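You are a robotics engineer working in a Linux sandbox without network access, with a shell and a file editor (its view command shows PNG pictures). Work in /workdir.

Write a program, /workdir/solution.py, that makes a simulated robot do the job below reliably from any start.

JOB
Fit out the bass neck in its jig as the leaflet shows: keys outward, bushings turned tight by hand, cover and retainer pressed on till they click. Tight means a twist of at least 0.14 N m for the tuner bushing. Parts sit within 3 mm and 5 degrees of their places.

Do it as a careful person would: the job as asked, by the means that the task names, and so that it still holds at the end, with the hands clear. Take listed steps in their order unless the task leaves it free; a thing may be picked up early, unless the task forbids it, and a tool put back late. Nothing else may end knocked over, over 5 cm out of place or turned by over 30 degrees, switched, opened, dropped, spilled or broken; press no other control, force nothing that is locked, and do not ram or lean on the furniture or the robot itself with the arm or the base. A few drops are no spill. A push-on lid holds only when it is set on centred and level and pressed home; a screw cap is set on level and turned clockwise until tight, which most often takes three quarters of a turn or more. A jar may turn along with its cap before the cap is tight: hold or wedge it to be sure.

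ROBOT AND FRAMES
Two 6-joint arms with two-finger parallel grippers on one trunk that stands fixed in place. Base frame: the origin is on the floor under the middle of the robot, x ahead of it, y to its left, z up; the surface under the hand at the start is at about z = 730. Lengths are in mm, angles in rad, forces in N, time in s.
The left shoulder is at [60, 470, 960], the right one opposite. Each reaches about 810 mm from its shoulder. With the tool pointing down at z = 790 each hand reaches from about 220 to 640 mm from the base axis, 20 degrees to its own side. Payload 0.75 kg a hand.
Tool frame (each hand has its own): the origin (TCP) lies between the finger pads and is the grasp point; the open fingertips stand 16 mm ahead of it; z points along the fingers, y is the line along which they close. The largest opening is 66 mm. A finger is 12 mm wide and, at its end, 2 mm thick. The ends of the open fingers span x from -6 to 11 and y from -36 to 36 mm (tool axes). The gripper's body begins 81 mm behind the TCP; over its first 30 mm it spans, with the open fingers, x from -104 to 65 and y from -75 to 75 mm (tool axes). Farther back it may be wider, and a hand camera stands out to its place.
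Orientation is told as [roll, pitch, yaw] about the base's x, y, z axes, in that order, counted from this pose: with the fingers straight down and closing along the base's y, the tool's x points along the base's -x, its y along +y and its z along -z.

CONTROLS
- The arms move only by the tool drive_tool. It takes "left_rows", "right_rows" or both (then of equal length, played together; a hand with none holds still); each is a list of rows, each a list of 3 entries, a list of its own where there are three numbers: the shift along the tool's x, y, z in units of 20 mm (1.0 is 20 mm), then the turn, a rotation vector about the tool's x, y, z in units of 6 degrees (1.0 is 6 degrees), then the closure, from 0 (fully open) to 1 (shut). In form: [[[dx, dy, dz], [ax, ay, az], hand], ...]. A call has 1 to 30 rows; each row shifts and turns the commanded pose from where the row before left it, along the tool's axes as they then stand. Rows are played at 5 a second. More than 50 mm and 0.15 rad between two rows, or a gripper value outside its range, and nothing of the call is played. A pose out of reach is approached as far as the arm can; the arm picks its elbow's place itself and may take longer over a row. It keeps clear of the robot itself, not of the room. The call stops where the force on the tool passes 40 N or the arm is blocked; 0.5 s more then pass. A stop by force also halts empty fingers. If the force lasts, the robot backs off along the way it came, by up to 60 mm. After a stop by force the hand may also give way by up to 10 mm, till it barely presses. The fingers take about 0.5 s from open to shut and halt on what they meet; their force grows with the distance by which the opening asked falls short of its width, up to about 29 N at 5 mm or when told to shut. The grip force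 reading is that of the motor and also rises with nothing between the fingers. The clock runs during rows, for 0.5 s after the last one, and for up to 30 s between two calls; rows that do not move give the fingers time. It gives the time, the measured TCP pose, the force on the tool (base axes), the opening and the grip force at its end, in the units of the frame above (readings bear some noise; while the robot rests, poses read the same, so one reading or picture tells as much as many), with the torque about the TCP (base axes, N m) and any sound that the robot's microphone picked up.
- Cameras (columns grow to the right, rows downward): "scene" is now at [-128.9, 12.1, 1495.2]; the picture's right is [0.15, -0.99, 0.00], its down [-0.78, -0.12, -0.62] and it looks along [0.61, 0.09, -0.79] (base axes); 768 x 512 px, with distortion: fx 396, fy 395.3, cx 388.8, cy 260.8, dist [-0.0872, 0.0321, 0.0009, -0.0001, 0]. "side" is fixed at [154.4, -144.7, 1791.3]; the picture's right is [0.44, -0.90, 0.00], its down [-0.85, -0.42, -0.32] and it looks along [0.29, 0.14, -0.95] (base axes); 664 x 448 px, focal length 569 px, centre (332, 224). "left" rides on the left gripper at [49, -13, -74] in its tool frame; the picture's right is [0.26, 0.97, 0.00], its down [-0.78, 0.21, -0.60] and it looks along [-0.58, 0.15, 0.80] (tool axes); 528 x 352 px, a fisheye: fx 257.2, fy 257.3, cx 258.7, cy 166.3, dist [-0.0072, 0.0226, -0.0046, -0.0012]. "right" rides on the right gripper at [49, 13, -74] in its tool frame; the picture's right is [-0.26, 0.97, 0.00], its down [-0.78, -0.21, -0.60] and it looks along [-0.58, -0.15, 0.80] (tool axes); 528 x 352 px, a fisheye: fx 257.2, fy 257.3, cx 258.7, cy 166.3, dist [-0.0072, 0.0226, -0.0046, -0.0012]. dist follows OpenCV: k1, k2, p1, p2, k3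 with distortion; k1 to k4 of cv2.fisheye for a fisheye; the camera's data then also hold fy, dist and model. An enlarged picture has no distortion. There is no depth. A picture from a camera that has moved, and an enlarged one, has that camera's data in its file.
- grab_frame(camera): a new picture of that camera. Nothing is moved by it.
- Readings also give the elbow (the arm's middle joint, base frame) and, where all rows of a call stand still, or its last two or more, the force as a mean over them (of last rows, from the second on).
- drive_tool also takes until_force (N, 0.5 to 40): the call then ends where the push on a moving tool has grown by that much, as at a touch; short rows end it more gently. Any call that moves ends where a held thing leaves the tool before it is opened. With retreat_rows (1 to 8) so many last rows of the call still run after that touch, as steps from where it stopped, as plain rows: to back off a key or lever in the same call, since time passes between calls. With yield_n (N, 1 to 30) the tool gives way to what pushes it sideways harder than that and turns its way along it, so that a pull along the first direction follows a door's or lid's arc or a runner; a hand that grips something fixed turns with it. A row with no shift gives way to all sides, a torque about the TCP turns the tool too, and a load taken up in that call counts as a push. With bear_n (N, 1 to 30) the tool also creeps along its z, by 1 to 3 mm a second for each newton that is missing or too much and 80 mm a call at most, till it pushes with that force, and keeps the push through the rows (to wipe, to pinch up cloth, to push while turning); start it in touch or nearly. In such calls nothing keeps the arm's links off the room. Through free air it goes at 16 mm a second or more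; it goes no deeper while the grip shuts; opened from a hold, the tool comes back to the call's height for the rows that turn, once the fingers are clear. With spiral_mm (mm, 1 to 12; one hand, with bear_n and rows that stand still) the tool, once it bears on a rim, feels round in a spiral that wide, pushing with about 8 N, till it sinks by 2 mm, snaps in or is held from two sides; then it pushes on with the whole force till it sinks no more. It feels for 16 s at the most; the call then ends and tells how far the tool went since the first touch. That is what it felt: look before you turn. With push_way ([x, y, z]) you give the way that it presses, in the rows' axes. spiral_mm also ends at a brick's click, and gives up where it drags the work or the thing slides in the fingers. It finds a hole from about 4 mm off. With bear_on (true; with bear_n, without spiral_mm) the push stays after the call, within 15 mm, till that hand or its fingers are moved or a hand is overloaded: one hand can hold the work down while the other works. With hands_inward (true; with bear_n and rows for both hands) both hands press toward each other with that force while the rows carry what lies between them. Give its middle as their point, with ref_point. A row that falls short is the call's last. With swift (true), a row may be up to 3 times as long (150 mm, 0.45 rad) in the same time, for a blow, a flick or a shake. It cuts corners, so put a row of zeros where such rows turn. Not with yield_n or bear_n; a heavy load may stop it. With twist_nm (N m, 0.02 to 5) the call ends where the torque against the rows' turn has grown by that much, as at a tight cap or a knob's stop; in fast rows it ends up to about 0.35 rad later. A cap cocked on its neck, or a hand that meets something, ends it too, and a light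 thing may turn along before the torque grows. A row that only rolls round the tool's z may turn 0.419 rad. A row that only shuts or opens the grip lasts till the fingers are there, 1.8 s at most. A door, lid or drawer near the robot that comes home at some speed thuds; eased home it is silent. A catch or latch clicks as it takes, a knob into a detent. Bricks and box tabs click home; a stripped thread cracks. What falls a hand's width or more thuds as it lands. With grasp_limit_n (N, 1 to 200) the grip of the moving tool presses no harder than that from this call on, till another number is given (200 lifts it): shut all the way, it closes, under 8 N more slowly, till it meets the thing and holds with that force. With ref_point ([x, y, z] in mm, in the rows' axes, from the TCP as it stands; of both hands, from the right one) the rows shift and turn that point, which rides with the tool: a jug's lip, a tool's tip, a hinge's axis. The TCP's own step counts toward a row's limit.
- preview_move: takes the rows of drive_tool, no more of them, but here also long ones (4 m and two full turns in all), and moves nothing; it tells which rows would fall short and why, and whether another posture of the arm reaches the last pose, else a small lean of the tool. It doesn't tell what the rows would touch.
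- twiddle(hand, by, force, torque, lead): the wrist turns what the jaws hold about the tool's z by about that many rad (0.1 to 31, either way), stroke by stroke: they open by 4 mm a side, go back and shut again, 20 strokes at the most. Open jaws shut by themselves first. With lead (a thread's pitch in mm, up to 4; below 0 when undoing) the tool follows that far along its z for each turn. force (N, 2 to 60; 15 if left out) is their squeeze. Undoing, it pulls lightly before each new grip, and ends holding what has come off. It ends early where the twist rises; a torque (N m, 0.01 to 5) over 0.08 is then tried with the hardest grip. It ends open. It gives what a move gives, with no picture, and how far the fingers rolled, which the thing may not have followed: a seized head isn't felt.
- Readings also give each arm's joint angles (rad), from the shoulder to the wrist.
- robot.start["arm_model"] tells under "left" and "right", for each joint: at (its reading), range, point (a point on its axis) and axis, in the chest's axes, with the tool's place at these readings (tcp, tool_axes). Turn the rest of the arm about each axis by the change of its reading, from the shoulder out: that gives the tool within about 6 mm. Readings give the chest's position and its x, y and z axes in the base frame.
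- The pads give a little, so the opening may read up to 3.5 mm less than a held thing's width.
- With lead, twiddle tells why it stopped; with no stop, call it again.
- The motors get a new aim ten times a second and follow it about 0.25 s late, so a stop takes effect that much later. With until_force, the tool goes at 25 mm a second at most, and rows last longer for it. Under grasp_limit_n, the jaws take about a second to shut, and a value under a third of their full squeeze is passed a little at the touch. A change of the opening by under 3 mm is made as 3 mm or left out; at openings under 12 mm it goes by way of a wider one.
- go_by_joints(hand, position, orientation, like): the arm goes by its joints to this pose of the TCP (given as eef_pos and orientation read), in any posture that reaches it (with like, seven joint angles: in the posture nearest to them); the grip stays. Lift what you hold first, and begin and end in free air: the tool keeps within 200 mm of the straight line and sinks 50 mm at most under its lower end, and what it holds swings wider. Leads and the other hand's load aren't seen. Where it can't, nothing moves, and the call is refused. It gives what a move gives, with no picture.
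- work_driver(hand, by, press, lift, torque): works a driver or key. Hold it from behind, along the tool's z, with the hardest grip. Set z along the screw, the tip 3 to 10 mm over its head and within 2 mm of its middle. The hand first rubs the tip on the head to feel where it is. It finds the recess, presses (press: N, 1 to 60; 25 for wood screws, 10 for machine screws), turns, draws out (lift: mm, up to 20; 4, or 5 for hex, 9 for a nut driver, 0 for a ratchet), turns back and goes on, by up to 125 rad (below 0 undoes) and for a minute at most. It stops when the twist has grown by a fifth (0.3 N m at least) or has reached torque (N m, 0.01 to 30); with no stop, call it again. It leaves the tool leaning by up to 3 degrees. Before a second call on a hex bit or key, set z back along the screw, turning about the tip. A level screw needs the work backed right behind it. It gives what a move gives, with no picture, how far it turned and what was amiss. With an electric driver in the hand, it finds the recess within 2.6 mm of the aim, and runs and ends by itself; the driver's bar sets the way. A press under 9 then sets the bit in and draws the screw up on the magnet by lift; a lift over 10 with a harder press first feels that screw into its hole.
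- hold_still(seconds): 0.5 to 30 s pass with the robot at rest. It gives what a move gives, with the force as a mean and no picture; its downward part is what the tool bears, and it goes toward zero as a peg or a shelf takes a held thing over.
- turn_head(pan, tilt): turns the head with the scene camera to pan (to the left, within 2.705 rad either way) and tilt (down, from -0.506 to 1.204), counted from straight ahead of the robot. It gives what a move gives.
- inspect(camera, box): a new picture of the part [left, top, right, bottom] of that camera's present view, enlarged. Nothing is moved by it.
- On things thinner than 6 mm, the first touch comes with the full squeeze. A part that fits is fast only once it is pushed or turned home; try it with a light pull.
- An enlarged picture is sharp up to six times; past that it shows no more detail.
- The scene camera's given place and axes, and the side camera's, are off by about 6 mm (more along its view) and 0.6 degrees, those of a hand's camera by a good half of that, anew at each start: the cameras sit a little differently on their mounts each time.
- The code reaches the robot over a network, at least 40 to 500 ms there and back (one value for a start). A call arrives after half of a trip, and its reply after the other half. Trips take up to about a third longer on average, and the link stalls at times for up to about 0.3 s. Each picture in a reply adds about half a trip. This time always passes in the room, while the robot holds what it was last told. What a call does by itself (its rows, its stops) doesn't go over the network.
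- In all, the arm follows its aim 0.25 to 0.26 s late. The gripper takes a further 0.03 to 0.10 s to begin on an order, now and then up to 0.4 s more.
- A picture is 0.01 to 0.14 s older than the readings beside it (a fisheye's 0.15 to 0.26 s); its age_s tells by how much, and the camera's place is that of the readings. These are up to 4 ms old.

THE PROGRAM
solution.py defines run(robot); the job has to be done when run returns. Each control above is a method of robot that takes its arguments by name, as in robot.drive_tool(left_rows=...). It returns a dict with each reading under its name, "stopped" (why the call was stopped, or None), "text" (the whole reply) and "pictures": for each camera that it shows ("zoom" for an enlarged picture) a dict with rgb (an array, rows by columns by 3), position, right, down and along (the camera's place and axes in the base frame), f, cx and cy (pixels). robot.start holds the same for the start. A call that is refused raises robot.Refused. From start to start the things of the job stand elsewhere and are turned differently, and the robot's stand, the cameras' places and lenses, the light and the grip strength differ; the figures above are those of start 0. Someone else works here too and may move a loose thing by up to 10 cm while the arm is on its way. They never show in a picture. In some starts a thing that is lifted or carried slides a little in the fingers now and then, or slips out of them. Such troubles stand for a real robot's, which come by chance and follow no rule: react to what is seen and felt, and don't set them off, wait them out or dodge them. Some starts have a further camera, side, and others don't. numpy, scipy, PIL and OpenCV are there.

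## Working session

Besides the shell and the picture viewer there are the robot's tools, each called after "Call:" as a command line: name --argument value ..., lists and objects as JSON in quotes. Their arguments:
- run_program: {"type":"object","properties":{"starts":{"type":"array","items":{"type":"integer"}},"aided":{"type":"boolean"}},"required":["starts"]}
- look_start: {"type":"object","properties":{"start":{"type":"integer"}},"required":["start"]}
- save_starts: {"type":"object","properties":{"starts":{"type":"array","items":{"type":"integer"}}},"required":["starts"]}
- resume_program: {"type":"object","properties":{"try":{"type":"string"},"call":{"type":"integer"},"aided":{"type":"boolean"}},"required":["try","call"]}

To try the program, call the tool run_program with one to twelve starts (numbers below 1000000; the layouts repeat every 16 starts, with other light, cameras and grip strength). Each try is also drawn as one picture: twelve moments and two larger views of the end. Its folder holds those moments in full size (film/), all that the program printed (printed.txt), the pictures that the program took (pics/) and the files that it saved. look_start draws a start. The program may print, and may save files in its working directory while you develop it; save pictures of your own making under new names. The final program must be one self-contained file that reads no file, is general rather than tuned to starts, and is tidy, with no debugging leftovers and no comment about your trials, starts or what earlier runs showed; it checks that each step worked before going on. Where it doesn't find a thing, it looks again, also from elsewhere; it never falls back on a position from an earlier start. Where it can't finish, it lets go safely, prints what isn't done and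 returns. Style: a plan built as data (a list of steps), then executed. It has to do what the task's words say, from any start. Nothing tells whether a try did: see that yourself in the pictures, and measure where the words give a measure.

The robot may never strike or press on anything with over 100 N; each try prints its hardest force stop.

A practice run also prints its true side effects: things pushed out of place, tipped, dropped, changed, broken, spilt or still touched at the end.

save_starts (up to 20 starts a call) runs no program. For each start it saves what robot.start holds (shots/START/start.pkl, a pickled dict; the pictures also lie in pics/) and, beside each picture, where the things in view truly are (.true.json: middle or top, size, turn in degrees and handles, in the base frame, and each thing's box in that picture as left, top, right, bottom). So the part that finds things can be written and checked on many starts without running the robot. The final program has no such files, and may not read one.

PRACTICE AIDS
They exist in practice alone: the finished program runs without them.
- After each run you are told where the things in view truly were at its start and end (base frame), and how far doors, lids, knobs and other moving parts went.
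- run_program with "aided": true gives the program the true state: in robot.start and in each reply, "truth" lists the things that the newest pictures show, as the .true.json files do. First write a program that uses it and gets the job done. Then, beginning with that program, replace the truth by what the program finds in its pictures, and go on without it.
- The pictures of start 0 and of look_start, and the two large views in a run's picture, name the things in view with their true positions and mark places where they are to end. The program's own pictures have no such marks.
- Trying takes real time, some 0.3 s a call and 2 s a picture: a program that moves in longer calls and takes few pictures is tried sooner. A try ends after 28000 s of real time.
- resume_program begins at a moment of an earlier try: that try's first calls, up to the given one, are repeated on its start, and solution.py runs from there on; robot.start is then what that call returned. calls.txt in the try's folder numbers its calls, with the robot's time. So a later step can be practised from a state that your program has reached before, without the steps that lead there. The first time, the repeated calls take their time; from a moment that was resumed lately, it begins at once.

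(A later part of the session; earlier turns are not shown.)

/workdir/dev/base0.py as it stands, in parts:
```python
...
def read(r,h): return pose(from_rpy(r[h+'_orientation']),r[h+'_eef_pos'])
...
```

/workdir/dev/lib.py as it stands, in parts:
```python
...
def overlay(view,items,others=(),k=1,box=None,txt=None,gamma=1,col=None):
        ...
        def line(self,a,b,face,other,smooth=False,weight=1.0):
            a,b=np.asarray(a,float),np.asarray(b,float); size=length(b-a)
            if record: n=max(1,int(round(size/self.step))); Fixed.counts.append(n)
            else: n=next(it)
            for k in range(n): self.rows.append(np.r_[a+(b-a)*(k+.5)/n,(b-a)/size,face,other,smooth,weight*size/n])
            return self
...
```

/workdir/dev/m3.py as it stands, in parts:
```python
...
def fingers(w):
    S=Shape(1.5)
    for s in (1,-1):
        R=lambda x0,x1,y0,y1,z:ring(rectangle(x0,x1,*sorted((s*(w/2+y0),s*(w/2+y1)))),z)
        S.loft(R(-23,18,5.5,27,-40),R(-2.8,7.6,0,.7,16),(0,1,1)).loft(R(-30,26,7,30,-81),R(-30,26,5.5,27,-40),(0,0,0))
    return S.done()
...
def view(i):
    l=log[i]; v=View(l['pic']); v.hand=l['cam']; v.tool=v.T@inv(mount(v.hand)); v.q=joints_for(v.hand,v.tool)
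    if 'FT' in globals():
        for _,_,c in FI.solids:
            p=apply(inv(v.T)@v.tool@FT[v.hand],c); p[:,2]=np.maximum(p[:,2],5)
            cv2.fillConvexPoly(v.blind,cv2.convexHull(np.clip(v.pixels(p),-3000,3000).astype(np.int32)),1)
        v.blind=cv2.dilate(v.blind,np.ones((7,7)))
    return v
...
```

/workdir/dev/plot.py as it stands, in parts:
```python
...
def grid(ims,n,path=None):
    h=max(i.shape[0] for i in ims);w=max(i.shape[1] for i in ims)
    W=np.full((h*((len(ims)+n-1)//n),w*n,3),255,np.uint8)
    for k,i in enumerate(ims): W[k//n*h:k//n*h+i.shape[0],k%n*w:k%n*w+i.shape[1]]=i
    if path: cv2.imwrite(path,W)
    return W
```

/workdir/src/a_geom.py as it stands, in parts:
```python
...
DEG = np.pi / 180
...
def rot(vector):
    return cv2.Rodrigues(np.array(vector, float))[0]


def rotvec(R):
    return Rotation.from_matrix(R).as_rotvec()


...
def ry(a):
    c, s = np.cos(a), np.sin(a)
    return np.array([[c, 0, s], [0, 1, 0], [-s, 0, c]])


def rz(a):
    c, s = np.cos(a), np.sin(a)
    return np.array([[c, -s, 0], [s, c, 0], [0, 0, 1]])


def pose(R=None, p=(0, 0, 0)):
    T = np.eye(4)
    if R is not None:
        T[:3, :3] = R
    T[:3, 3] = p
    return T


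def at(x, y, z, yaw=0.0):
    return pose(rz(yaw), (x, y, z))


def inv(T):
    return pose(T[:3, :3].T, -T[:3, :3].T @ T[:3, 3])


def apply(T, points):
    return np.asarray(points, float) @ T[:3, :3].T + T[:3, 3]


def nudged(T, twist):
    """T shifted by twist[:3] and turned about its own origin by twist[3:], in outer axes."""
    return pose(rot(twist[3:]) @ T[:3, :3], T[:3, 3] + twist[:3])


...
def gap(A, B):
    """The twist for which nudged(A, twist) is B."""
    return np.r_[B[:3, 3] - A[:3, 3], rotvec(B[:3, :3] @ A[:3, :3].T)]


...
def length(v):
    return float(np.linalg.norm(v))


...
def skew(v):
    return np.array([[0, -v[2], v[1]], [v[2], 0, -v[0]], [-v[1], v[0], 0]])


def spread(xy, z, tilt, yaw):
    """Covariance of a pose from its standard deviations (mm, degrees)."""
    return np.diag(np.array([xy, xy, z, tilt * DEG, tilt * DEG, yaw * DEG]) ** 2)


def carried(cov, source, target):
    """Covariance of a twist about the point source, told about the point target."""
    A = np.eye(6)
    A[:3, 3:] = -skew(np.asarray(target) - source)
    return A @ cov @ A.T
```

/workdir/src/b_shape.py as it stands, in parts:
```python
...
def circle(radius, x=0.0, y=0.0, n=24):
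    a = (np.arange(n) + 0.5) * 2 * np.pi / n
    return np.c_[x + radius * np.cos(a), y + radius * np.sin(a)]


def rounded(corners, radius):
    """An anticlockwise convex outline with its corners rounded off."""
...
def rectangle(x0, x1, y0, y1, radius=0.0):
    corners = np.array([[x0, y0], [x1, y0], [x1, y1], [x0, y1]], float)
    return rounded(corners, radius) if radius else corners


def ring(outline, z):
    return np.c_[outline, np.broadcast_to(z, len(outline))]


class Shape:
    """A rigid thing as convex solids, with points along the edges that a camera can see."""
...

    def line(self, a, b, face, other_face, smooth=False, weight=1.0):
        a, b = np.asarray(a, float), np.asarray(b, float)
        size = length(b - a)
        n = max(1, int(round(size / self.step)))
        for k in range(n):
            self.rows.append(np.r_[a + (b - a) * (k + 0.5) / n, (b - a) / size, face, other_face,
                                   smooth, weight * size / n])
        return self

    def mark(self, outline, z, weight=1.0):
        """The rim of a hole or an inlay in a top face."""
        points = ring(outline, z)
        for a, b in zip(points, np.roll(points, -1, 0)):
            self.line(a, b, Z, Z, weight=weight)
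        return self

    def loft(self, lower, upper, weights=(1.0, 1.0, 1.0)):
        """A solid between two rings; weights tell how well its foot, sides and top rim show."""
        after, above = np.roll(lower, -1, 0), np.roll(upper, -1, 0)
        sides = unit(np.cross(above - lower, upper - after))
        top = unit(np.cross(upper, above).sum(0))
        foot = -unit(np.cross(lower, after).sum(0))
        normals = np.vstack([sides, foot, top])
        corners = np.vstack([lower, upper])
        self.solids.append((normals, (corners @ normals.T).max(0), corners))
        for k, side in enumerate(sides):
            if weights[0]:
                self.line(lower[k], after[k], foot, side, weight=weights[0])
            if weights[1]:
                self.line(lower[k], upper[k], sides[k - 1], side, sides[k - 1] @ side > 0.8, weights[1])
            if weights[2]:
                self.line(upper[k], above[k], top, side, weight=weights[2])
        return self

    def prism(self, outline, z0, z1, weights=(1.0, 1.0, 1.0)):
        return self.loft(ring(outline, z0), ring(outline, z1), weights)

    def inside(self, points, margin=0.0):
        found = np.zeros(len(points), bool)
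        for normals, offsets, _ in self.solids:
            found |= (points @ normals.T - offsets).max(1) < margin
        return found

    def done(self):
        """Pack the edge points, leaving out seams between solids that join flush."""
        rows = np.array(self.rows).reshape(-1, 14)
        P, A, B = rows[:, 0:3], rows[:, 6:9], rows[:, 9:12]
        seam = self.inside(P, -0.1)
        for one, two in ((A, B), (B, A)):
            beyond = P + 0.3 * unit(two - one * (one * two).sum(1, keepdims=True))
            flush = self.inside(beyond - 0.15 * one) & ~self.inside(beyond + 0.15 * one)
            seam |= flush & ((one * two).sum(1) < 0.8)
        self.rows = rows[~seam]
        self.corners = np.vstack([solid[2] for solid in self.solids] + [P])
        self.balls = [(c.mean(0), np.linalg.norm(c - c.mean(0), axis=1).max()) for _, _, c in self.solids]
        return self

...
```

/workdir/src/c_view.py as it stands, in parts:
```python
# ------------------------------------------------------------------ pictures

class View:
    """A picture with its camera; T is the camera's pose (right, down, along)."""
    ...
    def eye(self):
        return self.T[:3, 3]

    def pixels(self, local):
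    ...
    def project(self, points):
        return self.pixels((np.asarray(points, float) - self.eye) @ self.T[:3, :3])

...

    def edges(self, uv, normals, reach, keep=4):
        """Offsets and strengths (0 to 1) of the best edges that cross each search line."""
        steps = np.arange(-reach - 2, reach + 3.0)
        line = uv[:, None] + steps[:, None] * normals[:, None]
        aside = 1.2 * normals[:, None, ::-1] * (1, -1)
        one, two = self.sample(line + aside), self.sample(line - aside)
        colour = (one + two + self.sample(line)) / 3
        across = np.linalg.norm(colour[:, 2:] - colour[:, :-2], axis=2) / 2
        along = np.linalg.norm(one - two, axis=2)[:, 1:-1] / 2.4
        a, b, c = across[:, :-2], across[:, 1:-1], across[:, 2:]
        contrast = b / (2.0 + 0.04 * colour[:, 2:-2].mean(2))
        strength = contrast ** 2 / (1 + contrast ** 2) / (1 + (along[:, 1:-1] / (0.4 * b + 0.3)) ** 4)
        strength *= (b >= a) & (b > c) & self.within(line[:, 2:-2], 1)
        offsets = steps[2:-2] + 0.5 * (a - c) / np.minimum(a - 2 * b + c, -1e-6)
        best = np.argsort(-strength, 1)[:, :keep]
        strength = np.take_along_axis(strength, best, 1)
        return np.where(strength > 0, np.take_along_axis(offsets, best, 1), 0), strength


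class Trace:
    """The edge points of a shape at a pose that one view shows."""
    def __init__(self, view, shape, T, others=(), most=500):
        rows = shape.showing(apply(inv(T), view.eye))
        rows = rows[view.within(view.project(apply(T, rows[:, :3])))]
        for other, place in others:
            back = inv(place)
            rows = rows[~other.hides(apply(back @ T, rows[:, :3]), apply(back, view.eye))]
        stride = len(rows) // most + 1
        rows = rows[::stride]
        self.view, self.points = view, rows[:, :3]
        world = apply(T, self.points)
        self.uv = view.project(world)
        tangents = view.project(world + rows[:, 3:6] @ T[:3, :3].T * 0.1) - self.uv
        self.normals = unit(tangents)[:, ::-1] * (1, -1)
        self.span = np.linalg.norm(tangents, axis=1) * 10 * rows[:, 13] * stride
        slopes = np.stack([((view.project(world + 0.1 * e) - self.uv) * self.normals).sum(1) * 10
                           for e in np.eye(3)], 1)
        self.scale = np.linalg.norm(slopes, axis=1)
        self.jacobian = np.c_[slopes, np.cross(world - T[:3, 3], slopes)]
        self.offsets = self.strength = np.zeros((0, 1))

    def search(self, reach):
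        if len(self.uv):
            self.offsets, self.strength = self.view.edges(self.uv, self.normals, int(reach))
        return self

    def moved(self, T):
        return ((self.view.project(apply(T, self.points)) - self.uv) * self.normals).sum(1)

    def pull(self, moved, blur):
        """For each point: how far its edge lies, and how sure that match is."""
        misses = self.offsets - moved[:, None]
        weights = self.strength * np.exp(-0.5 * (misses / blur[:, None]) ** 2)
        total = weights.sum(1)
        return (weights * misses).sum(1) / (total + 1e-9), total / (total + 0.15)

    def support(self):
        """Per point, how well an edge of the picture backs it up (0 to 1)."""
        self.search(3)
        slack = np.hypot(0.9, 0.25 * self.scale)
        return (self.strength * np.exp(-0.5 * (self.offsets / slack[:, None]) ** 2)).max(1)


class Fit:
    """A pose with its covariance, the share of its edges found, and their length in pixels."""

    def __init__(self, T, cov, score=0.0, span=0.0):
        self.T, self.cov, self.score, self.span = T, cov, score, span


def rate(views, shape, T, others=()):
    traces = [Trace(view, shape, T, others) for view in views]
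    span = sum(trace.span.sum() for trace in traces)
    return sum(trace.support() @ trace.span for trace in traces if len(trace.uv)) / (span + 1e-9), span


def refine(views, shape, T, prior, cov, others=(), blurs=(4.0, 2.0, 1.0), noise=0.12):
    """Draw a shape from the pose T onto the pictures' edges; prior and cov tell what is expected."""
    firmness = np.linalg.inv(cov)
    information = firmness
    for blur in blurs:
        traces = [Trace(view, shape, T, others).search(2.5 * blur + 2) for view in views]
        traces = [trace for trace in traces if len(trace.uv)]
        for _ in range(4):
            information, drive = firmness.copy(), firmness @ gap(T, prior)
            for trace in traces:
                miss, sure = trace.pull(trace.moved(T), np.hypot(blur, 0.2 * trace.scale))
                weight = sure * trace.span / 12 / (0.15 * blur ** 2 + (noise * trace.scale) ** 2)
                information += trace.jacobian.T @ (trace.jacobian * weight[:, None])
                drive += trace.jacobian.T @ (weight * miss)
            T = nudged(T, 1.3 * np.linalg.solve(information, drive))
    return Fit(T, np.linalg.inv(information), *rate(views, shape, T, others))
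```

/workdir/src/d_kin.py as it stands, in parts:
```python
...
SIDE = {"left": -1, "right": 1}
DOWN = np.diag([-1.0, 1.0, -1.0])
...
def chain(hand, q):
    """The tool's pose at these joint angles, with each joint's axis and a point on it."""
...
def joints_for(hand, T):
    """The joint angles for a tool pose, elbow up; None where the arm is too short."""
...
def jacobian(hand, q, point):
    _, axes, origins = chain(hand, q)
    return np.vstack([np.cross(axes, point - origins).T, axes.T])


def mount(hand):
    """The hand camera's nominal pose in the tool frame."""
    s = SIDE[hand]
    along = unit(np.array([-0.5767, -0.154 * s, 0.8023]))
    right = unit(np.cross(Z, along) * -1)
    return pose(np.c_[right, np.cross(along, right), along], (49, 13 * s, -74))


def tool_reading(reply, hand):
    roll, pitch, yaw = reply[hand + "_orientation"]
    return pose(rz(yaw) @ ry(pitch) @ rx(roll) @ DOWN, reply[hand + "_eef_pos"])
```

```bash
cd /workdir && python3 - <<'E'
import re
s=open('src/b_shape.py').read()
s=s.replace('''    def line(self, a, b, face, other_face, smooth=False, weight=1.0):
        a, b = np.asarray(a, float), np.asarray(b, float)
        size = length(b - a)
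        n = max(1, int(round(size / self.step)))
        for k in range(n):
            self.rows.append(np.r_[a + (b - a) * (k + 0.5) / n, (b - a) / size, face, other_face,
                                   smooth, weight * size / n])
        return self

    def mark(self, outline, z, weight=1.0):
        """The rim of a hole or an inlay in a top face."""
        points = ring(outline, z)
        for a, b in zip(points, np.roll(points, -1, 0)):
            self.line(a, b, Z, Z, weight=weight)
        return self

    def loft(self, lower, upper, weights=(1.0, 1.0, 1.0)):
''','''    def line(self, a, b, face, other_face, smooth=False, weight=1.0, bright=0):
        """An edge between two faces; seen from face, it is brighter on its left (1) or right (-1)."""
        a, b = np.asarray(a, float), np.asarray(b, float)
        size = length(b - a)
        n = max(1, int(round(size / self.step)))
        for k in range(n):
            self.rows.append(np.r_[a + (b - a) * (k + 0.5) / n, (b - a) / size, face, other_face,
                                   smooth, weight * size / n, bright])
        return self

    def mark(self, outline, z, weight=1.0, bright=0, face=Z):
        """The rim of a hole or an inlay in a level face."""
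        points = ring(outline, z)
        for a, b in zip(points, np.roll(points, -1, 0)):
            self.line(a, b, face, face, weight=weight, bright=bright * face[2])
        return self

    def loft(self, lower, upper, weights=(1.0, 1.0, 1.0), bright=0):
''')
s=s.replace("self.line(upper[k], above[k], top, side, weight=weights[2])","self.line(upper[k], above[k], top, side, weight=weights[2], bright=bright)")
s=s.replace('''    def prism(self, outline, z0, z1, weights=(1.0, 1.0, 1.0)):
        return self.loft(ring(outline, z0), ring(outline, z1), weights)

    def inside(self, points, margin=0.0):
        found = np.zeros(len(points), bool)
        for normals, offsets, _ in self.solids:
            found |= (points @ normals.T - offsets).max(1) < margin
        return found
''','''    def prism(self, outline, z0, z1, weights=(1.0, 1.0, 1.0), bright=0):
        return self.loft(ring(outline, z0), ring(outline, z1), weights, bright)

    def distance(self, points):
        """About how far each point is outside the shape."""
        return np.min([(points @ normals.T - offsets).max(1) for normals, offsets, _ in self.solids], 0)

    def inside(self, points, margin=0.0):
        return self.distance(points) < margin
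''')
s=s.replace("reshape(-1, 14)","reshape(-1, 15)")
open('src/b_shape.py','w').write(s)
s=open('src/c_view.py').read()
s=s.replace("def edges(self, uv, normals, reach, keep=4):","def edges(self, uv, normals, bright, reach, keep=4):")
s=s.replace('''        offsets = steps[2:-2]''','''        strength *= (colour[:, 3:-1] - colour[:, 1:-3]).sum(2) * bright[:, None] >= 0
        offsets = steps[2:-2]''')
s=s.replace("self.view, self.points = view, rows[:, :3]","self.view, self.points, self.bright = view, rows[:, :3], rows[:, 14]")
s=s.replace("self.view.edges(self.uv, self.normals, int(reach))","self.view.edges(self.uv, self.normals, self.bright, int(reach))")
open('src/c_view.py','w').write(s)
E
cat > src/e_parts.py <<'E'
# --------------------------------------------------------------------- parts
# The kit's frame has its origin on the mat under the middle of the neck as it is delivered,
# y along the neck toward its heel and x toward the jig.

TABLE_Z = -10.0
MAT = (-64.0, 457.0, -488.0, 348.0)
JIG_X, POCKET_Z, PLATE_Z, NECK_Z = 145.85, 12.0, 16.3, 27.0
HEAD_Z, SLOT_Z, BOARD_Z = 15.1, 21.7, 26.4
HOLES = [(23.0, -200.3), (23.0, -252.3), (23.0, -304.3), (-23.0, -238.3), (-23.0, -290.3)]
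NUT_Y, COVER_Y, RETAINER_XY = -123.0, -162.2, (-13.0, -200.3)
POST_TOP, WASHER_Z, TUBE_Z, HEX_Z, TAB_Z, PIN_Z = 51.5, 2.0, 10.5, 16.8, 9.4, 10.5
WASHER_PEGS = [(72.0, 6.0 + 56 * k) for k in range(5)]
BUSHING_PEGS = [(64.0, -392.2), (108.0, -448.2), (152.0, -392.2), (196.0, -448.2), (240.0, -392.2)]
NUT_TRAY, COVER_FRAME, RETAINER_BLOCK = (-8.0, -392.2), (-16.0, -448.2), (42.0, -448.2)
UNSEEN = (0, 0, 0)


def around(centre, half_x, half_y, radius=0.0):
    return rectangle(centre[0] - half_x, centre[0] + half_x, centre[1] - half_y, centre[1] + half_y, radius)


def hexagon(across):
    a = np.arange(6) * np.pi / 3
    return across / np.sqrt(3) * np.c_[np.cos(a), np.sin(a)]


def kit_shape():
    """The mat with its holders, the jig and the leaflet."""
    shape = Shape(2.5)
    shape.prism(rectangle(*MAT), TABLE_Z, 0, UNSEEN)
    shape.prism(rectangle(JIG_X - 37.6, JIG_X + 37.6, -188, 325, 6), 0, POCKET_Z, (0, 0, 0.4))
    shape.prism(rectangle(JIG_X - 45.9, JIG_X + 45.9, -330.2, -178.3, 6), 0, PLATE_Z, (0, 0, 1), 1)
    for x, y in HOLES:
        shape.mark(around((JIG_X + x, y - np.sign(x) * 2.5), 13.35, 15.85), PLATE_Z, bright=-1)
    shape.prism(rectangle(JIG_X - 32, JIG_X + 32, 270.3, 314.9), POCKET_Z, NECK_Z, (0.5, 0.5, 1))
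    wall = np.array([[31.2, POCKET_Z], [38.1, POCKET_Z], [38.1, 40.4], [34.5, 40.4], [31.2, 36.4]])
    for s, ends in ((1, (312.2, 273.2)), (-1, (273.2, 312.2))):
        shape.loft(*[np.c_[JIG_X + s * wall[:, 0], np.full(5, y), wall[:, 1]] for y in ends])
    shape.prism(around(NUT_TRAY, 28.4, 8.95, 2), 0, 4.4, (0, 0, 1), 1)
    shape.prism(around(COVER_FRAME, 7, 13.5, 1), 0, 9.3, UNSEEN)
    shape.prism(around(RETAINER_BLOCK, 6.95, 6.95, 2), 0, 9.3, (0, 0, 1), 1)
    for x, y in BUSHING_PEGS:
        shape.prism(circle(4.1, x, y, 12), 0, 7.9, (0, 0.5, 1), 1)
    for x, y in WASHER_PEGS:
        shape.prism(circle(8.0, x, y, 12), 0, 8, UNSEEN).prism(circle(5.05, x, y, 12), 8, 11.2, (0, 0, 1), 1)
    shape.loft(ring(rectangle(270, 400, -385, -5), 0), ring(rectangle(330, 400, -385, -5), 255), UNSEEN)
    return shape.done()


def neck_half_width(y):
    return 22.4 + 8.0 * (y + 119.9) / 449.2


def neck_shape():
    shape = Shape(2.5)
    tip = rounded([[-41.7, -310.5], [41.7, -331], [41.7, -179], [-41.7, -205.3]], 6)[:10]
    outline = np.vstack([tip, [[41.7, -179], [22.6, -145.3], [-22.6, -145.3], [-41.7, -205.3]]])
    shape.prism(outline, 0, HEAD_Z, (0, 0, 1))
    for x, y in HOLES:
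        shape.mark(circle(7.33, x, y), HEAD_Z, bright=-1)
    shape.mark(circle(2.3, *RETAINER_XY, 12), HEAD_Z, bright=-1).mark(around((0, COVER_Y), 3.8, 9.35), HEAD_Z, bright=-1)
    shape.loft(ring(rectangle(-22.6, 22.6, -145.3, -126.1), HEAD_Z), ring(rectangle(-22.5, 22.5, -129, -126.1), 25), UNSEEN)
    shape.prism(rectangle(-22.5, 22.5, -145.3, -119.9), 0, HEAD_Z, UNSEEN)
    shape.prism(rectangle(-22.5, 22.5, -126.1, -119.9), HEAD_Z, SLOT_Z, UNSEEN)
    shape.prism(np.array([[-22.4, -119.9], [22.4, -119.9], [30.4, 329.3], [-30.4, 329.3]]), 0, BOARD_Z, (0, 0, 0.4))
    for y in -120.2 + 636 * (1 - 2 ** (-np.arange(1, 22) / 12)):
        w = neck_half_width(y) - 1.5
        for s in (1, -1):
            shape.line((-w, y + 1.1 * s, BOARD_Z + 0.3), (w, y + 1.1 * s, BOARD_Z + 0.3), Z, Z, weight=0.4, bright=-s)
    return shape.done()


def tuner_shape():
    """Its origin is under the post; the key points along x."""
    def shaft(radius, x0, x1):
        return [np.c_[np.full(12, x), circle(radius, -11.4, 9, 12)] for x in (x0, x1)]

    key = np.array([[31.8, -6.6], [47, -15.1], [55.5, -12.1], [55.5, 12.1], [47, 15.1], [31.8, 6.6]]) - (0, 11.4)
    shape = Shape(1.5)
    shape.prism(circle(12.9, n=32), 0, 15, (0.3, 0.3, 1)).prism(rectangle(-12.8, 12.8, -17.9, -5.2, 2.5), 0, 15, (0.3, 0.3, 1))
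    shape.prism(circle(6.8), 15, 18.7, (0.3, 0, 0.5)).prism(circle(4.6), 18.7, 40, (0, 1, 0))
    shape.prism(circle(3.6), 40, 47, UNSEEN).prism(circle(4.7), 47, 50.5, (0, 1, 0.5))
    shape.loft(ring(circle(4.7), 50.5), ring(circle(3.6), POST_TOP), (0, 0, 1))
    shape.loft(*shaft(4.2, 12, 16.7), (0, 0.5, 0.3)).loft(*shaft(2.5, 16.7, 33), (0, 0.5, 0))
    return shape.prism(rounded(key, 3), 6.5, 11.4, (0.2, 0, 1)).done()


def washer_shape():
    shape = Shape(1.0).prism(circle(10.75, n=32), 0, WASHER_Z, (0.5, 0, 1))
    return shape.mark(circle(6.0), WASHER_Z, 0.5).done()


def bushing_shape():
    shape = Shape(1.0).prism(circle(5.9), 0, TUBE_Z, (0.5, 0.5, 0)).prism(hexagon(18.9), TUBE_Z, HEX_Z, (0.5, 0.3, 1))
    shape.prism(circle(9.3), HEX_Z, 17.4, (0, 0, 1))
    return shape.mark(circle(5.0), 17.4).mark(circle(5.0), 0, face=-Z).done()


def nut_shape():
    return Shape(1.0).prism(around((0, 0), 22.65, 2.5), 0, 9, (0.5, 0.5, 1)).done()


def cover_shape():
    """Its wide end points along y."""
    def outline(grown):
        return rounded([[-5.45 - grown, -15 - grown], [5.45 + grown, -15 - grown],
                        [10.3 + grown, 15 + grown], [-10.3 - grown, 15 + grown]], 1.8 + grown)

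    shape = Shape(1.0).prism(around((0, 0), 3.5, 9), 0, TAB_Z, (0.5, 0.5, 0))
    shape.prism(outline(0.7), TAB_Z, 11.7, (1, 0, 0.3))
    return shape.loft(ring(outline(0.7), 11.7), ring(outline(0), 12.4), (0, 0, 0.7)).done()


def retainer_shape():
    shape = Shape(1.0).prism(circle(2.0, n=12), 0, PIN_Z, (0.5, 1, 0)).prism(circle(8.0), PIN_Z, 17.7, (1, 1, 0.5))
    return shape.loft(ring(circle(8.0), 17.7), ring(circle(7.1), 18.6), (0, 0, 1)).done()


def finger_shape(side):
    """One finger in the tool's frame, with the hand shut."""
    def section(x0, x1, y0, y1, z):
        return ring(rectangle(x0, x1, *sorted((side * y0, side * y1))), z)

    shape = Shape(1.5).loft(section(-23, 18, 5.5, 27, -40), section(-2.8, 7.6, 0, 0.7, 16), (0, 1, 1))
    return shape.loft(section(-30, 26, 7, 30, -81), section(-30, 26, 5.5, 27, -40), UNSEEN).done()
E
python3 - <<'E'
exec(open('/workdir/dev/lib.py').read())
for f in (kit_shape,neck_shape,tuner_shape,washer_shape,bushing_shape,nut_shape,cover_shape,retainer_shape):
    t=time.time(); S=f(); print(f.__name__,len(S.rows),len(S.solids),round(time.time()-t,2))
E
```

```text
kit_shape 1677 25 0.09
neck_shape 1617 5 0.03
tuner_shape 1316 10 0.05
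washer_shape 176 1 0.0
bushing_shape 552 3 0.01
nut_shape 236 1 0.01
cover_shape 368 3 0.01
retainer_shape 444 3 0.01
```

```bash
cd /workdir && python3 - <<'E'
s=open('src/a_geom.py').read()
s=s[:s.index('def carried')]+'''def carry(source, target):
    """The matrix that tells a twist about the point source as one about the point target."""
    A = np.eye(6)
    A[:3, 3:] = -skew(np.asarray(target) - source)
    return A


def both(R):
    """The matrix that turns both halves of a twist."""
    return np.kron(np.eye(2), R)


def between(A, B, share):
    return nudged(A, share * gap(A, B))
'''
open('src/a_geom.py','w').write(s)
s=open('src/c_view.py').read()
s=s[:s.index('class Fit:')]+'''class Fit:
    """A pose, what the edges alone tell about it, the share of them found and their length."""

    def __init__(self, T, information, score, span):
        self.T, self.information, self.score, self.span = T, information, score, span


def rate(view, shape, T, others=()):
    trace = Trace(view, shape, T, others)
    span = trace.span.sum()
    return (trace.support() @ trace.span / span if span else 0.0), span


def refine(view, shape, T, prior, cov, others=(), blurs=(4.0, 2.0, 1.0), noise=0.12):
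    """Draw a shape from the pose T onto the picture's edges; prior and cov tell what is expected."""
    firmness, information = np.linalg.inv(cov), np.zeros((6, 6))
    for blur in blurs:
        trace = Trace(view, shape, T, others).search(2.5 * blur + 2)
        for _ in range(4 if len(trace.uv) else 0):
            miss, sure = trace.pull(trace.moved(T), np.hypot(blur, 0.2 * trace.scale))
            weight = sure * trace.span / 12 / (0.15 * blur ** 2 + (noise * trace.scale) ** 2)
            information = trace.jacobian.T @ (trace.jacobian * weight[:, None])
            drive = firmness @ gap(T, prior) + trace.jacobian.T @ (weight * miss)
            T = nudged(T, 1.3 * np.linalg.solve(firmness + information, drive))
    return Fit(T, information, *rate(view, shape, T, others))


def match(view, shape, prior, cov, others=(), tries=24):
    """The best fit near the expected pose, from as many first guesses as its doubt calls for."""
    trace = Trace(view, shape, prior, others)
    if trace.span.sum() < 30:
        return Fit(prior, np.zeros((6, 6)), 0.0, 0.0)
    doubt = np.sqrt(np.average(((trace.jacobian @ cov) * trace.jacobian).sum(1), weights=trace.span))
    blurs = [b for b in (12.0, 8.0, 5.0, 3.0) if b < 1.5 * doubt][-4:] + [2.0, 1.0]
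    guesses = np.random.default_rng(0).multivariate_normal(np.zeros(6), cov, int(np.clip(doubt - 2, 0, tries)))
    fits = [refine(view, shape, nudged(prior, guess), prior, 3 * cov, others, blurs)
            for guess in [np.zeros(6), *guesses]]
    firmness = np.linalg.inv(cov)
    return max(fits, key=lambda fit: fit.score * min(1.0, 1.3 * fit.span / trace.span.sum())
               - 0.002 * gap(prior, fit.T) @ firmness @ gap(prior, fit.T))
'''
open('src/c_view.py','w').write(s)
E
cat >> src/d_kin.py <<'E'


def tool_at(point, yaw=0.0, tilt=0.0):
    """The fingers point down, tipped by tilt toward the heading yaw."""
    return pose(rz(yaw) @ ry(-tilt) @ DOWN, point)
E
cat > src/f_belief.py <<'E'
# -------------------------------------------------------------------- belief


class Belief:
    """Poses and errors, six numbers each, that are estimated together by a Kalman filter."""

    def __init__(self):
        self.values, self.slots, self.cov = {}, {}, np.zeros((0, 0))

    def __getitem__(self, key):
        return self.values[key]

    def set(self, key, value, cov):
        if key not in self.slots:
            self.slots[key] = slice(len(self.cov), len(self.cov) + 6)
            self.cov = np.pad(self.cov, (0, 6))
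        self.values[key] = np.array(value, float)
        self.fade(key, 0.0, cov)

    def fade(self, key, kept, cov):
        """Keep only a share of what is known about an entry, and add new doubt."""
        slot = self.slots[key]
        self.cov[slot] *= kept
        self.cov[:, slot] *= kept
        self.cov[slot, slot] += cov

    def matrix(self, slopes):
        H = np.zeros((6, len(self.cov)))
        for key, slope in slopes.items():
            H[:, self.slots[key]] = slope
        return H

    def doubt(self, slopes):
        """The covariance of a twist that depends on the entries by these slopes."""
        H = self.matrix(slopes)
        return H @ self.cov @ H.T

    def learn(self, slopes, information, drive):
        H = self.matrix(slopes)
        gain = self.cov @ H.T @ np.linalg.inv(np.eye(6) + information @ H @ self.cov @ H.T)
        change = gain @ drive
        self.cov = self.cov - gain @ information @ H @ self.cov
        self.cov = (self.cov + self.cov.T) / 2
        for key, slot in self.slots.items():
            value = self.values[key]
            self.values[key] = nudged(value, change[slot]) if value.ndim == 2 else value + change[slot]
E
cat > src/g_arm.py <<'E'
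# ---------------------------------------------------------------------- arms

STIFFNESS = np.array([205.0, 205.0, 205.0, 150.0, 150.0, 150.0]) * 1000
OPENING = 66.0


class Trouble(Exception):
    """A step did not go as planned."""


def droop(hand, q):
    """How far the aim has to lead each joint to hold it, and how much more to move it."""
    T, axes, origins = chain(hand, q)
    weight = np.zeros(6)
    for mass, centre, n in ((0.8, origins[1:3].mean(0), 2), (0.9, origins[2:4].mean(0), 3),
                            (0.9, apply(T, (-8, 0, -115)), 6)):
        weight[:n] += (np.cross(centre - origins[:n], (0, 0, -9.81e-3 * mass)) * axes[:n]).sum(1)
    sag = np.array([0, -3, 0, 0, 0, 0]) - np.array([0, 2.65, 1.5, 6, 6, 0]) * weight
    friction = np.array([2.2, 10 + 1.2 * abs(weight[1]), 4.5, 2.5, 2.5, 2.5])
    return sag / 1000, friction / 1000


class Arm:
    """One arm. Poses are true ones in the kit's frame; aim is the robot's commanded pose."""

    def __init__(self, robot, hand, belief):
        self.robot, self.hand, self.belief = robot, hand, belief
        self.aim = tool_reading(robot.start, hand)
        self.q = joints_for(hand, self.aim)
        self.trim = np.zeros((2, 6))
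        self.load = np.zeros(6)
        self.closure = 0.0
        self.held = None
        belief.set((hand, "joints"), np.zeros(6), np.diag([0.02, 0.01, 0.01, 0.04, 0.04, 0.04]) ** 2)
        belief.set((hand, "mount"), mount(hand), spread(3.5, 3.5, 0.45, 0.45))
        belief.set((hand, "local"), np.zeros(6), spread(0.3, 0.3, 0.07, 0.07))
        self.read(robot.start)

    def read(self, reply):
        before, self.reply = self.q, reply
        self.q = joints_for(self.hand, tool_reading(reply, self.hand))
        self.width = reply[self.hand + "_gripper_width"]
        self.force = np.array(reply.get(self.hand + "_mean force", reply[self.hand + "_ft_force"]))
        self.moment = np.array(reply[self.hand + "_moment"])
        kept = np.exp(-length(self.q - before) / 0.8)
        self.belief.values[self.hand, "local"] *= kept
        self.belief.fade((self.hand, "local"), kept, (1 - kept ** 2) * spread(0.3, 0.3, 0.07, 0.07))

    def place_of(self, q):
        T = self.belief["base"] @ chain(self.hand, q + self.belief[self.hand, "joints"])[0]
        return nudged(T, self.belief[self.hand, "local"])

    @property
    def tool(self):
        return self.place_of(self.q)

    def joints(self, T):
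        """The joint readings at which the tool is truly at T."""
        q = joints_for(self.hand, inv(self.belief["base"]) @ nudged(T, -self.belief[self.hand, "local"]))
        if q is None:
            raise Trouble("a place is out of reach")
        return q - self.belief[self.hand, "joints"]

    def slopes(self, point):
        """How the tool's twist about a point depends on the entries of the belief."""
        base, hand = self.belief["base"], self.hand
        by_joints = jacobian(hand, self.q + self.belief[hand, "joints"], apply(inv(base), point))
        return {"base": carry(base[:3, 3], point), (hand, "joints"): both(base[:3, :3]) @ by_joints,
                (hand, "local"): carry(self.tool[:3, 3], point)}

    def lead(self, q, way, wrench=0.0):
        """The aim that takes the joints to q from the given sides, exerting a wrench at the tool."""
        sag, friction = droop(self.hand, q)
        trim = self.trim.mean(0) + way * (self.trim[1] - self.trim[0]) / 2
        J = both(self.belief["base"][:3, :3]) @ jacobian(self.hand, q, chain(self.hand, q)[0][:3, 3])
        return chain(self.hand, q + sag + way * friction + trim + J.T @ (self.load + wrench) / STIFFNESS)[0]

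    def rows_to(self, aims):
        rows = []
        for aim in aims:
            step = inv(self.aim) @ aim
            shift, turn = step[:3, 3], rotvec(step[:3, :3])
            n = int(max(length(shift) / 49, length(turn) / 0.148)) + 1
            rows += [[(rot(-turn * k / n) @ shift / n / 20).tolist(), (turn / n / (6 * DEG)).tolist(), self.closure]
                     for k in range(n)]
            self.aim = aim
        return rows

    def play(self, aims, **options):
        rows = self.rows_to(aims)
        for k in range(0, len(rows), 30):
            self.read(self.robot.drive_tool(**{self.hand + "_rows": rows[k:k + 30]}, **options))
            if self.reply["stopped"]:
                self.aim = tool_reading(self.reply, self.hand)
                raise Trouble(f"the {self.hand} arm {self.reply['stopped']}")

    def follow(self, path, wrench=0.0, rest=True, **options):
        """Go through these joint angles, one a row; with rest the joints are eased at the end."""
        ways = np.clip(np.diff([self.q, *path], axis=0) / 0.0007, -1, 1)
        aims = [self.lead(q, way, wrench) for q, way in zip(path, ways)]
        self.play(aims + aims[-1:] + [self.lead(path[-1], 0.0, wrench)] * rest, **options)
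        return ways[-1]

    def line(self, T, step, start=None):
        """The joint angles along a straight move that slows toward its end."""
        start = self.tool if start is None else start
        twist = gap(start, T)
        n = int(1.5 * max(length(twist[:3]) / step, length(twist[3:]) / min(0.12, step / 150))) + 1
        shares = np.arange(1, n + 1) / n
        return [self.joints(nudged(start, s * twist)) for s in shares * shares * (3 - 2 * shares)]

    def move(self, T, step=15.0, **options):
        self.follow(self.line(T, step), **options)

    def settle(self, T, tolerance=0.5, tries=8, point=(0, 0, 0), step=8.0):
        """Go to T through free air and correct until a point of the tool is that near its place."""
        for _ in range(tries):
            miss = apply(T, point) - apply(self.tool, point)
            if length(miss * (1, 1, 0.5)) < tolerance and length(gap(self.tool, T)[3:]) < 0.02 * tolerance + 0.005:
                return True
            path = self.line(T, step)
            way = self.follow(path)
            short = np.clip(path[-1] - self.q, -0.008, 0.008)
            self.trim += 0.45 * short * np.clip([-way, way], 0, 1)
        return False

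    def grip(self, width, force=200, rows=3):
        """Open or close the fingers where the arm stands."""
        self.closure = float(np.clip(1 - width / OPENING, 0, 1))
        self.play([self.aim] * rows, grasp_limit_n=force)

    def jump(self, T):
        """Go by the joints to T, which also makes the commanded pose known exactly."""
        aim = self.lead(self.joints(T), 0.0)
        angles = Rotation.from_matrix(aim[:3, :3] @ DOWN).as_euler("xyz")
        self.read(self.robot.go_by_joints(hand=self.hand, position=aim[:3, 3].tolist(), orientation=angles.tolist()))
        self.aim = aim
E
cat > src/h_cell.py <<'E'
# ------------------------------------------------------------ the workplace

FINGERS = [finger_shape(1), finger_shape(-1)]


def fingers_at(width):
    """Each finger's shape with its pose in the tool's frame."""
    return [(shape, at(0, side * width / 2, 0)) for shape, side in zip(FINGERS, (1, -1))]


class Thing:
    """Something whose pose the belief holds: in the kit's frame, or in that of the hand that has it."""

    def __init__(self, kind, shape, belief, T, cov):
        self.kind, self.shape, self.belief = kind, shape, belief
        self.fitted = False
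        self.put(T, cov)

    def put(self, T, cov, holder=None):
        self.holder = holder
        self.belief.set(self, T, cov)

    @property
    def T(self):
        return self.holder.tool @ self.belief[self] if self.holder else self.belief[self]

    @property
    def centre(self):
        return apply(self.T, (self.shape.corners.min(0) + self.shape.corners.max(0)) / 2)


class Cell:
    """The robot with what it knows of the kit."""

    def __init__(self, robot):
        self.robot, self.belief = robot, Belief()
        self.belief.set("base", np.eye(4), np.eye(6))
        self.arms = {hand: Arm(robot, hand, self.belief) for hand in SIDE}
        self.kit = Thing("kit", kit_shape(), self.belief, np.eye(4), spread(0.03, 0.03, 0.01, 0.01))
        self.things = [self.kit]

    def hand_view(self, arm, target=None, size=220):
        """A picture from a hand's camera, enlarged round a target if one is given."""
        if target is None:
            reply = self.robot.grab_frame(camera=arm.hand)
        else:
            whole = View(self.robot.start["pictures"][arm.hand])
            whole.T = arm.tool @ self.belief[arm.hand, "mount"]
            middle = np.clip(whole.project(target), size / 2, whole.size - size / 2)
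            box = np.r_[middle - size / 2, middle + size / 2].round().astype(int)
            reply = self.robot.inspect(camera=arm.hand, box=box.tolist())
        return self.placed(View(next(iter(reply["pictures"].values()))), arm)

    def placed(self, view, arm):
        nominal = chain(arm.hand, arm.q)[0] @ mount(arm.hand)
        view.arm, view.turn = arm, pose(nominal[:3, :3].T @ view.T[:3, :3])
        self.aim_view(view)
        return view

    def aim_view(self, view):
        """Give a hand's picture its best known pose and blank out the fingers."""
        arm = view.arm
        view.T = arm.tool @ self.belief[arm.hand, "mount"] @ view.turn
        view.blind[:] = 0
        for shape, place in fingers_at(arm.width):
            for _, _, corners in shape.solids:
                local = apply(inv(view.T) @ arm.tool @ place, corners)
                local[:, 2] = np.maximum(local[:, 2], 5)
                outline = cv2.convexHull(np.clip(view.pixels(local), -3000, 3000).astype(np.int32))
                cv2.fillConvexPoly(view.blind, outline, 1)
        view.blind = cv2.dilate(view.blind, np.ones((7, 7)))

    def seen_slopes(self, view, thing):
        """How the place at which a view shows a thing depends on the entries of the belief."""
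        arm, point = view.arm, thing.T[:3, 3]
        slopes = {thing: both(thing.holder.tool[:3, :3]) if thing.holder else np.eye(6),
                  (arm.hand, "mount"): -carry(view.eye, point) @ both(arm.tool[:3, :3])}
        for mover, sign in ((arm, -1), (thing.holder, 1)):
            for key, slope in (mover.slopes(point) if mover else {}).items():
                slopes[key] = slopes.get(key, 0) + sign * slope
        return slopes

    def measure(self, view, thing, least=0.3):
        """Look for a thing where it is expected, and learn from it if it is there."""
        slopes, prior = self.seen_slopes(view, thing), thing.T
        cov = self.belief.doubt(slopes) + spread(0.03, 0.03, 0.01, 0.01)
        others = [(other.shape, other.T) for other in self.things if other is not thing]
        fit = match(view, thing.shape, prior, cov, others)
        fit.found = fit.score > least
        if fit.found:
            drive = (fit.information + np.linalg.inv(3 * cov)) @ gap(prior, fit.T)
            self.belief.learn(slopes, fit.information, drive)
            self.aim_view(view)
        return fit

    def measure_fingers(self, arm):
        """Learn from the open fingers how the camera sits on the hand."""
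        shape = Shape(1.5)
        for finger, place in fingers_at(arm.width):
            for _, _, corners in finger.solids[:1]:
                shape.loft(*np.split(apply(place, corners), 2), (0, 1, 1))
        shape.done()
        view = self.hand_view(arm, apply(arm.tool, (2, 0, 0)), 264)
        view.T, view.blind[:] = self.belief[arm.hand, "mount"] @ view.turn, 0
        slopes = {(arm.hand, "mount"): -carry(view.eye, np.zeros(3))}
        cov = self.belief.doubt(slopes)
        fit = max((refine(view, shape, at(*shift), np.eye(4), cov, blurs=(8.0, 4.0, 2.0, 1.0))
                   for shift in itertools.product((-3.5, 0, 3.5), repeat=3)), key=lambda fit: fit.score)
        self.belief.learn(slopes, fit.information, (fit.information + np.linalg.inv(cov)) @ gap(np.eye(4), fit.T))
        return fit
E
python3 - <<'E'
import re
s=open('/workdir/dev/lib.py').read()
print(s.count('Trace('))
E
cat > /tmp/k.py <<'E'
exec(open('/workdir/dev/lib.py').read())
log=pickle.load(open('/workdir/runs/012_start10/log.pkl','rb'))
class Fake:
    start=pickle.load(open('shots/10/start.pkl','rb'))
    def inspect(s,camera,box): return {'pictures':{'zoom':s.pic}}
rb=Fake(); c=Cell(rb); B=c.belief
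B.set('base',inv(at(296,93,741,.005)),spread(5,3,.1,.5))
neck=Thing('neck',neck_shape(),B,np.eye(4),spread(1.5,.1,.05,.3)); c.things.append(neck); ims=[]
for h,order in (('right',list(range(16,96,2))),('left',list(range(130,178,2))+list(range(96,130,2)))):
    a=c.arms[h]; a.read(log[order[0]]['r']); rb.pic=log[order[0]]['pic']; f=c.measure_fingers(a); print('fingers',f.score,gap(mount(h),B[h,'mount'])*[1,1,1,57,57,57])
    for n,i in enumerate(order):
        a.read(log[i]['r']); v=c.placed(View(log[i+(n>1)*(n%2)]['pic']),a); t=time.time(); P=apply(a.tool,(0,0,45)); T0=v.T.copy()
        fs=[c.measure(v,x) for x in (c.kit,neck)]
        d=v.T@inv(T0); print(i,log[i]['tag'],[(round(f.score,2),round(f.span)) for f in fs],apply(d,P)-P,round(time.time()-t,2))
        if n%7==0: ims.append(overlay(v,[(c.kit.shape,c.kit.T),(neck.shape,neck.T)],txt=str(i)))
    print(B[h,'joints']*57.3,gap(mount(h),B[h,'mount'])*[1,1,1,57,57,57])
print(gap(inv(B['base']),at(294,95,740))*[1,1,1,57,57,57],gap(np.eye(4),neck.T)*[1,1,1,57,57,57])
grid(ims,4,'/tmp/a.png')
E
python3 /tmp/k.py
```

```text
2
fingers 0.7084958929069914 [-3.71  2.64 -5.44  0.04  0.26 -0.25]
16 plate [(np.float64(0.93), 1356), (np.float64(0.95), 400)] [-1.93 -2.12 -0.25] 2.09
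18 plate [(np.float64(0.95), 1487), (np.float64(0.97), 79)] [ 0.47 -1.32 -0.46] 0.07
20 plate [(np.float64(0.97), 1331), (0.0, 0)] [ 0.15 -1.25  0.25] 0.05
22 plate [(np.float64(0.98), 2166), (0.0, 0)] [-0.65 -0.46 -0.56] 0.06
24 plate [(np.float64(0.97), 1358), (np.float64(0.79), 324)] [ 0.34 -1.61  0.13] 0.07
26 plate [(np.float64(0.97), 2267), (0.0, 0)] [ 0.36 -1.01  0.05] 0.05
28 plate [(np.float64(0.94), 1346), (np.float64(0.81), 328)] [-0.27  0.04  0.13] 0.07
30 plate [(np.float64(0.97), 2844), (0.0, 0)] [ 1.63 -0.59  0.06] 0.05
32 head [(np.float64(0.82), 965), (np.float64(0.69), 1426)] [ 0.18 -0.88  0.45] 0.1
34 head [(np.float64(0.98), 249), (np.float64(0.95), 1452)] [-0.01 -0.26 -0.4 ] 0.06
36 head [(np.float64(0.84), 391), (np.float64(0.95), 811)] [-0.03  0.49  0.46] 0.07
38 head [(np.float64(0.97), 501), (np.float64(0.94), 1184)] [-0.32  0.68 -0.21] 0.06
40 head [(np.float64(0.9), 604), (np.float64(0.95), 834)] [0.46 0.36 0.39] 0.07
42 nutslot [(np.float64(0.97), 269), (np.float64(0.9), 1300)] [-0.7  -0.01 -0.54] 0.06
44 nutslot [(np.float64(0.84), 842), (np.float64(0.83), 655)] [0.4  0.09 0.13] 0.08
46 nutslot [(0.0, 0), (np.float64(0.89), 1037)] [-0.83 -0.49  0.13] 0.03
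48 nutslot [(np.float64(0.81), 931), (np.float64(0.83), 976)] [-0.   -0.94  0.22] 0.08
50 nutslot [(0.0, 0), (np.float64(0.82), 1252)] [ 0.49 -0.3  -0.63] 0.04
52 nutslot [(np.float64(0.82), 913), (np.float64(0.68), 1060)] [ 0.17 -0.26  0.41] 0.08
54 nutslot [(0.0, 0), (np.float64(0.76), 973)] [ 0.77 -0.43 -0.61] 0.03
56 hold [(np.float64(0.82), 1038), (np.float64(0.55), 949)] [0.23 0.18 0.01] 0.09
58 hold [(np.float64(0.95), 959), (np.float64(0.92), 648)] [ 0.34 -0.02 -0.32] 0.06
60 hold [(np.float64(0.86), 1010), (np.float64(0.92), 245)] [-0.07 -0.1  -0.01] 0.07
62 hold [(np.float64(0.98), 716), (0.0, 0)] [-0.73 -0.26 -0.07] 0.04
64 hold [(np.float64(0.89), 486), (0.0, 0)] [ 0.61  0.34 -0.06] 0.05
66 hold [(np.float64(0.99), 870), (0.0, 0)] [-0.24  0.85 -0.25] 0.04
68 hold [(np.float64(0.93), 389), (0.0, 0)] [ 0.49  0.12 -0.03] 0.04
70 hold [(np.float64(0.99), 674), (0.0, 0)] [ 0.4   0.68 -0.25] 0.04
72 pegs [(np.float64(0.93), 714), (np.float64(0.92), 235)] [0.22 0.56 0.59] 0.07
74 pegs [(np.float64(0.93), 301), (0.0, 0)] [ 0.11  0.12 -0.52] 0.04
76 pegs [(np.float64(0.89), 260), (np.float64(0.87), 325)] [0.21 0.49 0.5 ] 0.06
78 pegs [(np.float64(0.94), 323), (0.0, 0)] [-0.74  0.61  0.31] 0.04
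80 pegs [(np.float64(0.89), 645), (0.0, 0)] [ 0.02 -0.16  0.01] 0.05
82 pegs [(np.float64(0.92), 449), (0.0, 0)] [-0.58 -0.73  0.1 ] 0.04
84 out [(np.float64(0.85), 268), (np.float64(0.45), 681)] [0.44 0.01 0.17] 0.09
86 out [(np.float64(0.84), 514), (np.float64(0.9), 216)] [ 0.34 -0.22 -0.13] 0.06
88 out [(np.float64(0.98), 231), (0.0, 0)] [0.12 0.77 0.28] 0.04
90 lane [(np.float64(0.96), 501), (0.0, 0)] [-0.46 -0.29 -0.38] 0.04
92 lane [(np.float64(0.9), 644), (np.float64(0.5), 83)] [0.21 0.15 0.23] 0.07
94 lane [(np.float64(0.88), 274), (np.float64(0.86), 620)] [ 0.88 -0.26 -0.08] 0.07
[-0.86  0.26 -0.28  2.79  0.34  2.22] [-3.17  2.65 -6.72  0.07  0.2  -0.32]
fingers 0.7894087627468315 [ 4.79 -1.79 -4.79 -0.09  0.26 -0.07]
130 cradle [(np.float64(0.73), 971), (np.float64(0.48), 67)] [-6.97 -2.79 -3.6 ] 1.6
132 cradle [(np.float64(0.8), 764), (0.0, 0)] [ 0.34 -1.87  0.44] 0.06
134 cradle [(np.float64(0.79), 681), (0.0, 0)] [ 0.14  0.74 -0.08] 0.05
136 cradle [(np.float64(0.78), 2717), (0.0, 0)] [ 0.45  1.22 -0.07] 0.05
138 cradle [(np.float64(0.73), 1345), (np.float64(0.68), 757)] [0.19 0.65 0.13] 0.09
140 cradle [(np.float64(0.81), 2119), (0.0, 0)] [0.36 0.37 0.25] 0.05
142 tuner [(np.float64(0.95), 107), (0.0, 0)] [-0.38 -0.03  0.25] 0.04
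144 tuner [(0.0, 0), (0.0, 0)] [-0.  0.  0.] 0.01
146 tuner [(np.float64(0.96), 78), (0.0, 0)] [-0.19 -0.01 -0.02] 0.04
148 tuner [(np.float64(0.94), 211), (0.0, 0)] [-0.34 -0.   -0.11] 0.04
150 tuner [(np.float64(0.69), 665), (0.0, 0)] [ 0.72 -0.86  0.88] 0.05
152 tuner [(np.float64(0.97), 205), (0.0, 0)] [-0.49 -0.03  0.14] 0.04
154 tuner [(np.float64(0.73), 466), (np.float64(0.75), 163)] [ 0.43 -0.61  0.49] 0.07
156 tuner [(np.float64(0.83), 283), (0.0, 0)] [ 0.27 -0.1  -0.22] 0.04
158 tuner [(np.float64(0.72), 777), (np.float64(0.61), 248)] [ 0.5  -0.33  0.67] 0.08
160 tuner [(np.float64(0.75), 1503), (0.0, 0)] [ 1.07 -0.22  0.4 ] 0.05
162 plate [(np.float64(0.92), 1399), (np.float64(0.94), 82)] [-3.6  -0.03  1.03] 0.07
164 plate [(np.float64(0.98), 2495), (0.0, 0)] [-0.79  0.41 -0.16] 0.05
166 plate [(np.float64(0.91), 1386), (np.float64(0.95), 400)] [-0.9   0.74  0.23] 0.07
168 plate [(np.float64(0.97), 3089), (0.0, 0)] [-0.75  0.74 -0.22] 0.05
170 plate [(np.float64(0.9), 1178), (np.float64(0.88), 511)] [ 0.11 -0.18  0.47] 0.07
172 lane [(np.float64(0.98), 197), (np.float64(0.74), 182)] [ 0.09 -0.08 -0.2 ] 0.06
174 lane [(np.float64(0.81), 858), (np.float64(0.67), 318)] [-0.43  2.07 -0.18] 0.07
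176 lane [(np.float64(0.93), 232), (np.float64(0.55), 231)] [-0.54 -0.21 -0.35] 0.06
96 washer [(np.float64(0.69), 309), (np.float64(0.78), 892)] [-0.05  2.5   0.11] 0.08
98 washer [(np.float64(0.72), 487), (np.float64(0.9), 529)] [ 0.02  0.25 -0.55] 0.07
100 washer [(np.float64(0.77), 915), (np.float64(0.88), 398)] [0.08 1.73 0.25] 0.08
102 washer [(np.float64(0.85), 597), (0.0, 0)] [-0.11 -0.2  -0.52] 0.05
104 washer [(np.float64(0.84), 437), (np.float64(0.83), 625)] [-0.06  1.22  0.2 ] 0.08
106 washer [(np.float64(0.8), 360), (np.float64(0.87), 767)] [0.67 1.03 0.05] 0.06
108 neck [(np.float64(0.8), 142), (np.float64(0.75), 1212)] [-0.27  0.37  0.45] 0.08
110 neck [(np.float64(0.78), 46), (np.float64(0.87), 1345)] [ 0.09  0.2  -0.07] 0.07
112 neck [(np.float64(0.86), 217), (np.float64(0.86), 1569)] [-0.39  1.04  0.11] 0.08
114 neck [(np.float64(0.88), 310), (np.float64(0.88), 1119)] [-0.04  0.19 -0.15] 0.07
116 neck [(np.float64(0.75), 393), (np.float64(0.85), 1522)] [0.04 1.29 0.18] 0.09
118 heel [(np.float64(0.76), 320), (np.float64(0.85), 2987)] [0.8  1.95 0.34] 0.08
120 heel [(np.float64(0.62), 1071), (np.float64(0.7), 1566)] [ 1.    1.12 -0.41] 0.1
122 heel [(np.float64(0.77), 382), (np.float64(0.85), 2281)] [ 0.2   0.72 -0.49] 0.07
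124 heel [(np.float64(0.62), 502), (np.float64(0.89), 1197)] [0.27 1.35 0.35] 0.08
126 heel [(0.0, 0), (np.float64(0.88), 1842)] [ 1.17  0.25 -0.44] 0.04
128 cradle [(np.float64(0.81), 900), (np.float64(0.82), 420)] [ 0.17 -0.23  0.21] 0.08
[-0.15  0.04  0.03  1.05 -1.97 -0.04] [ 5.41 -1.87 -6.36 -0.12  0.18 -0.03]
[-5.3   1.47 -1.08  0.07 -0.04  0.45] [-0.06 -0.13  0.53  0.08  0.09  0.02]
```

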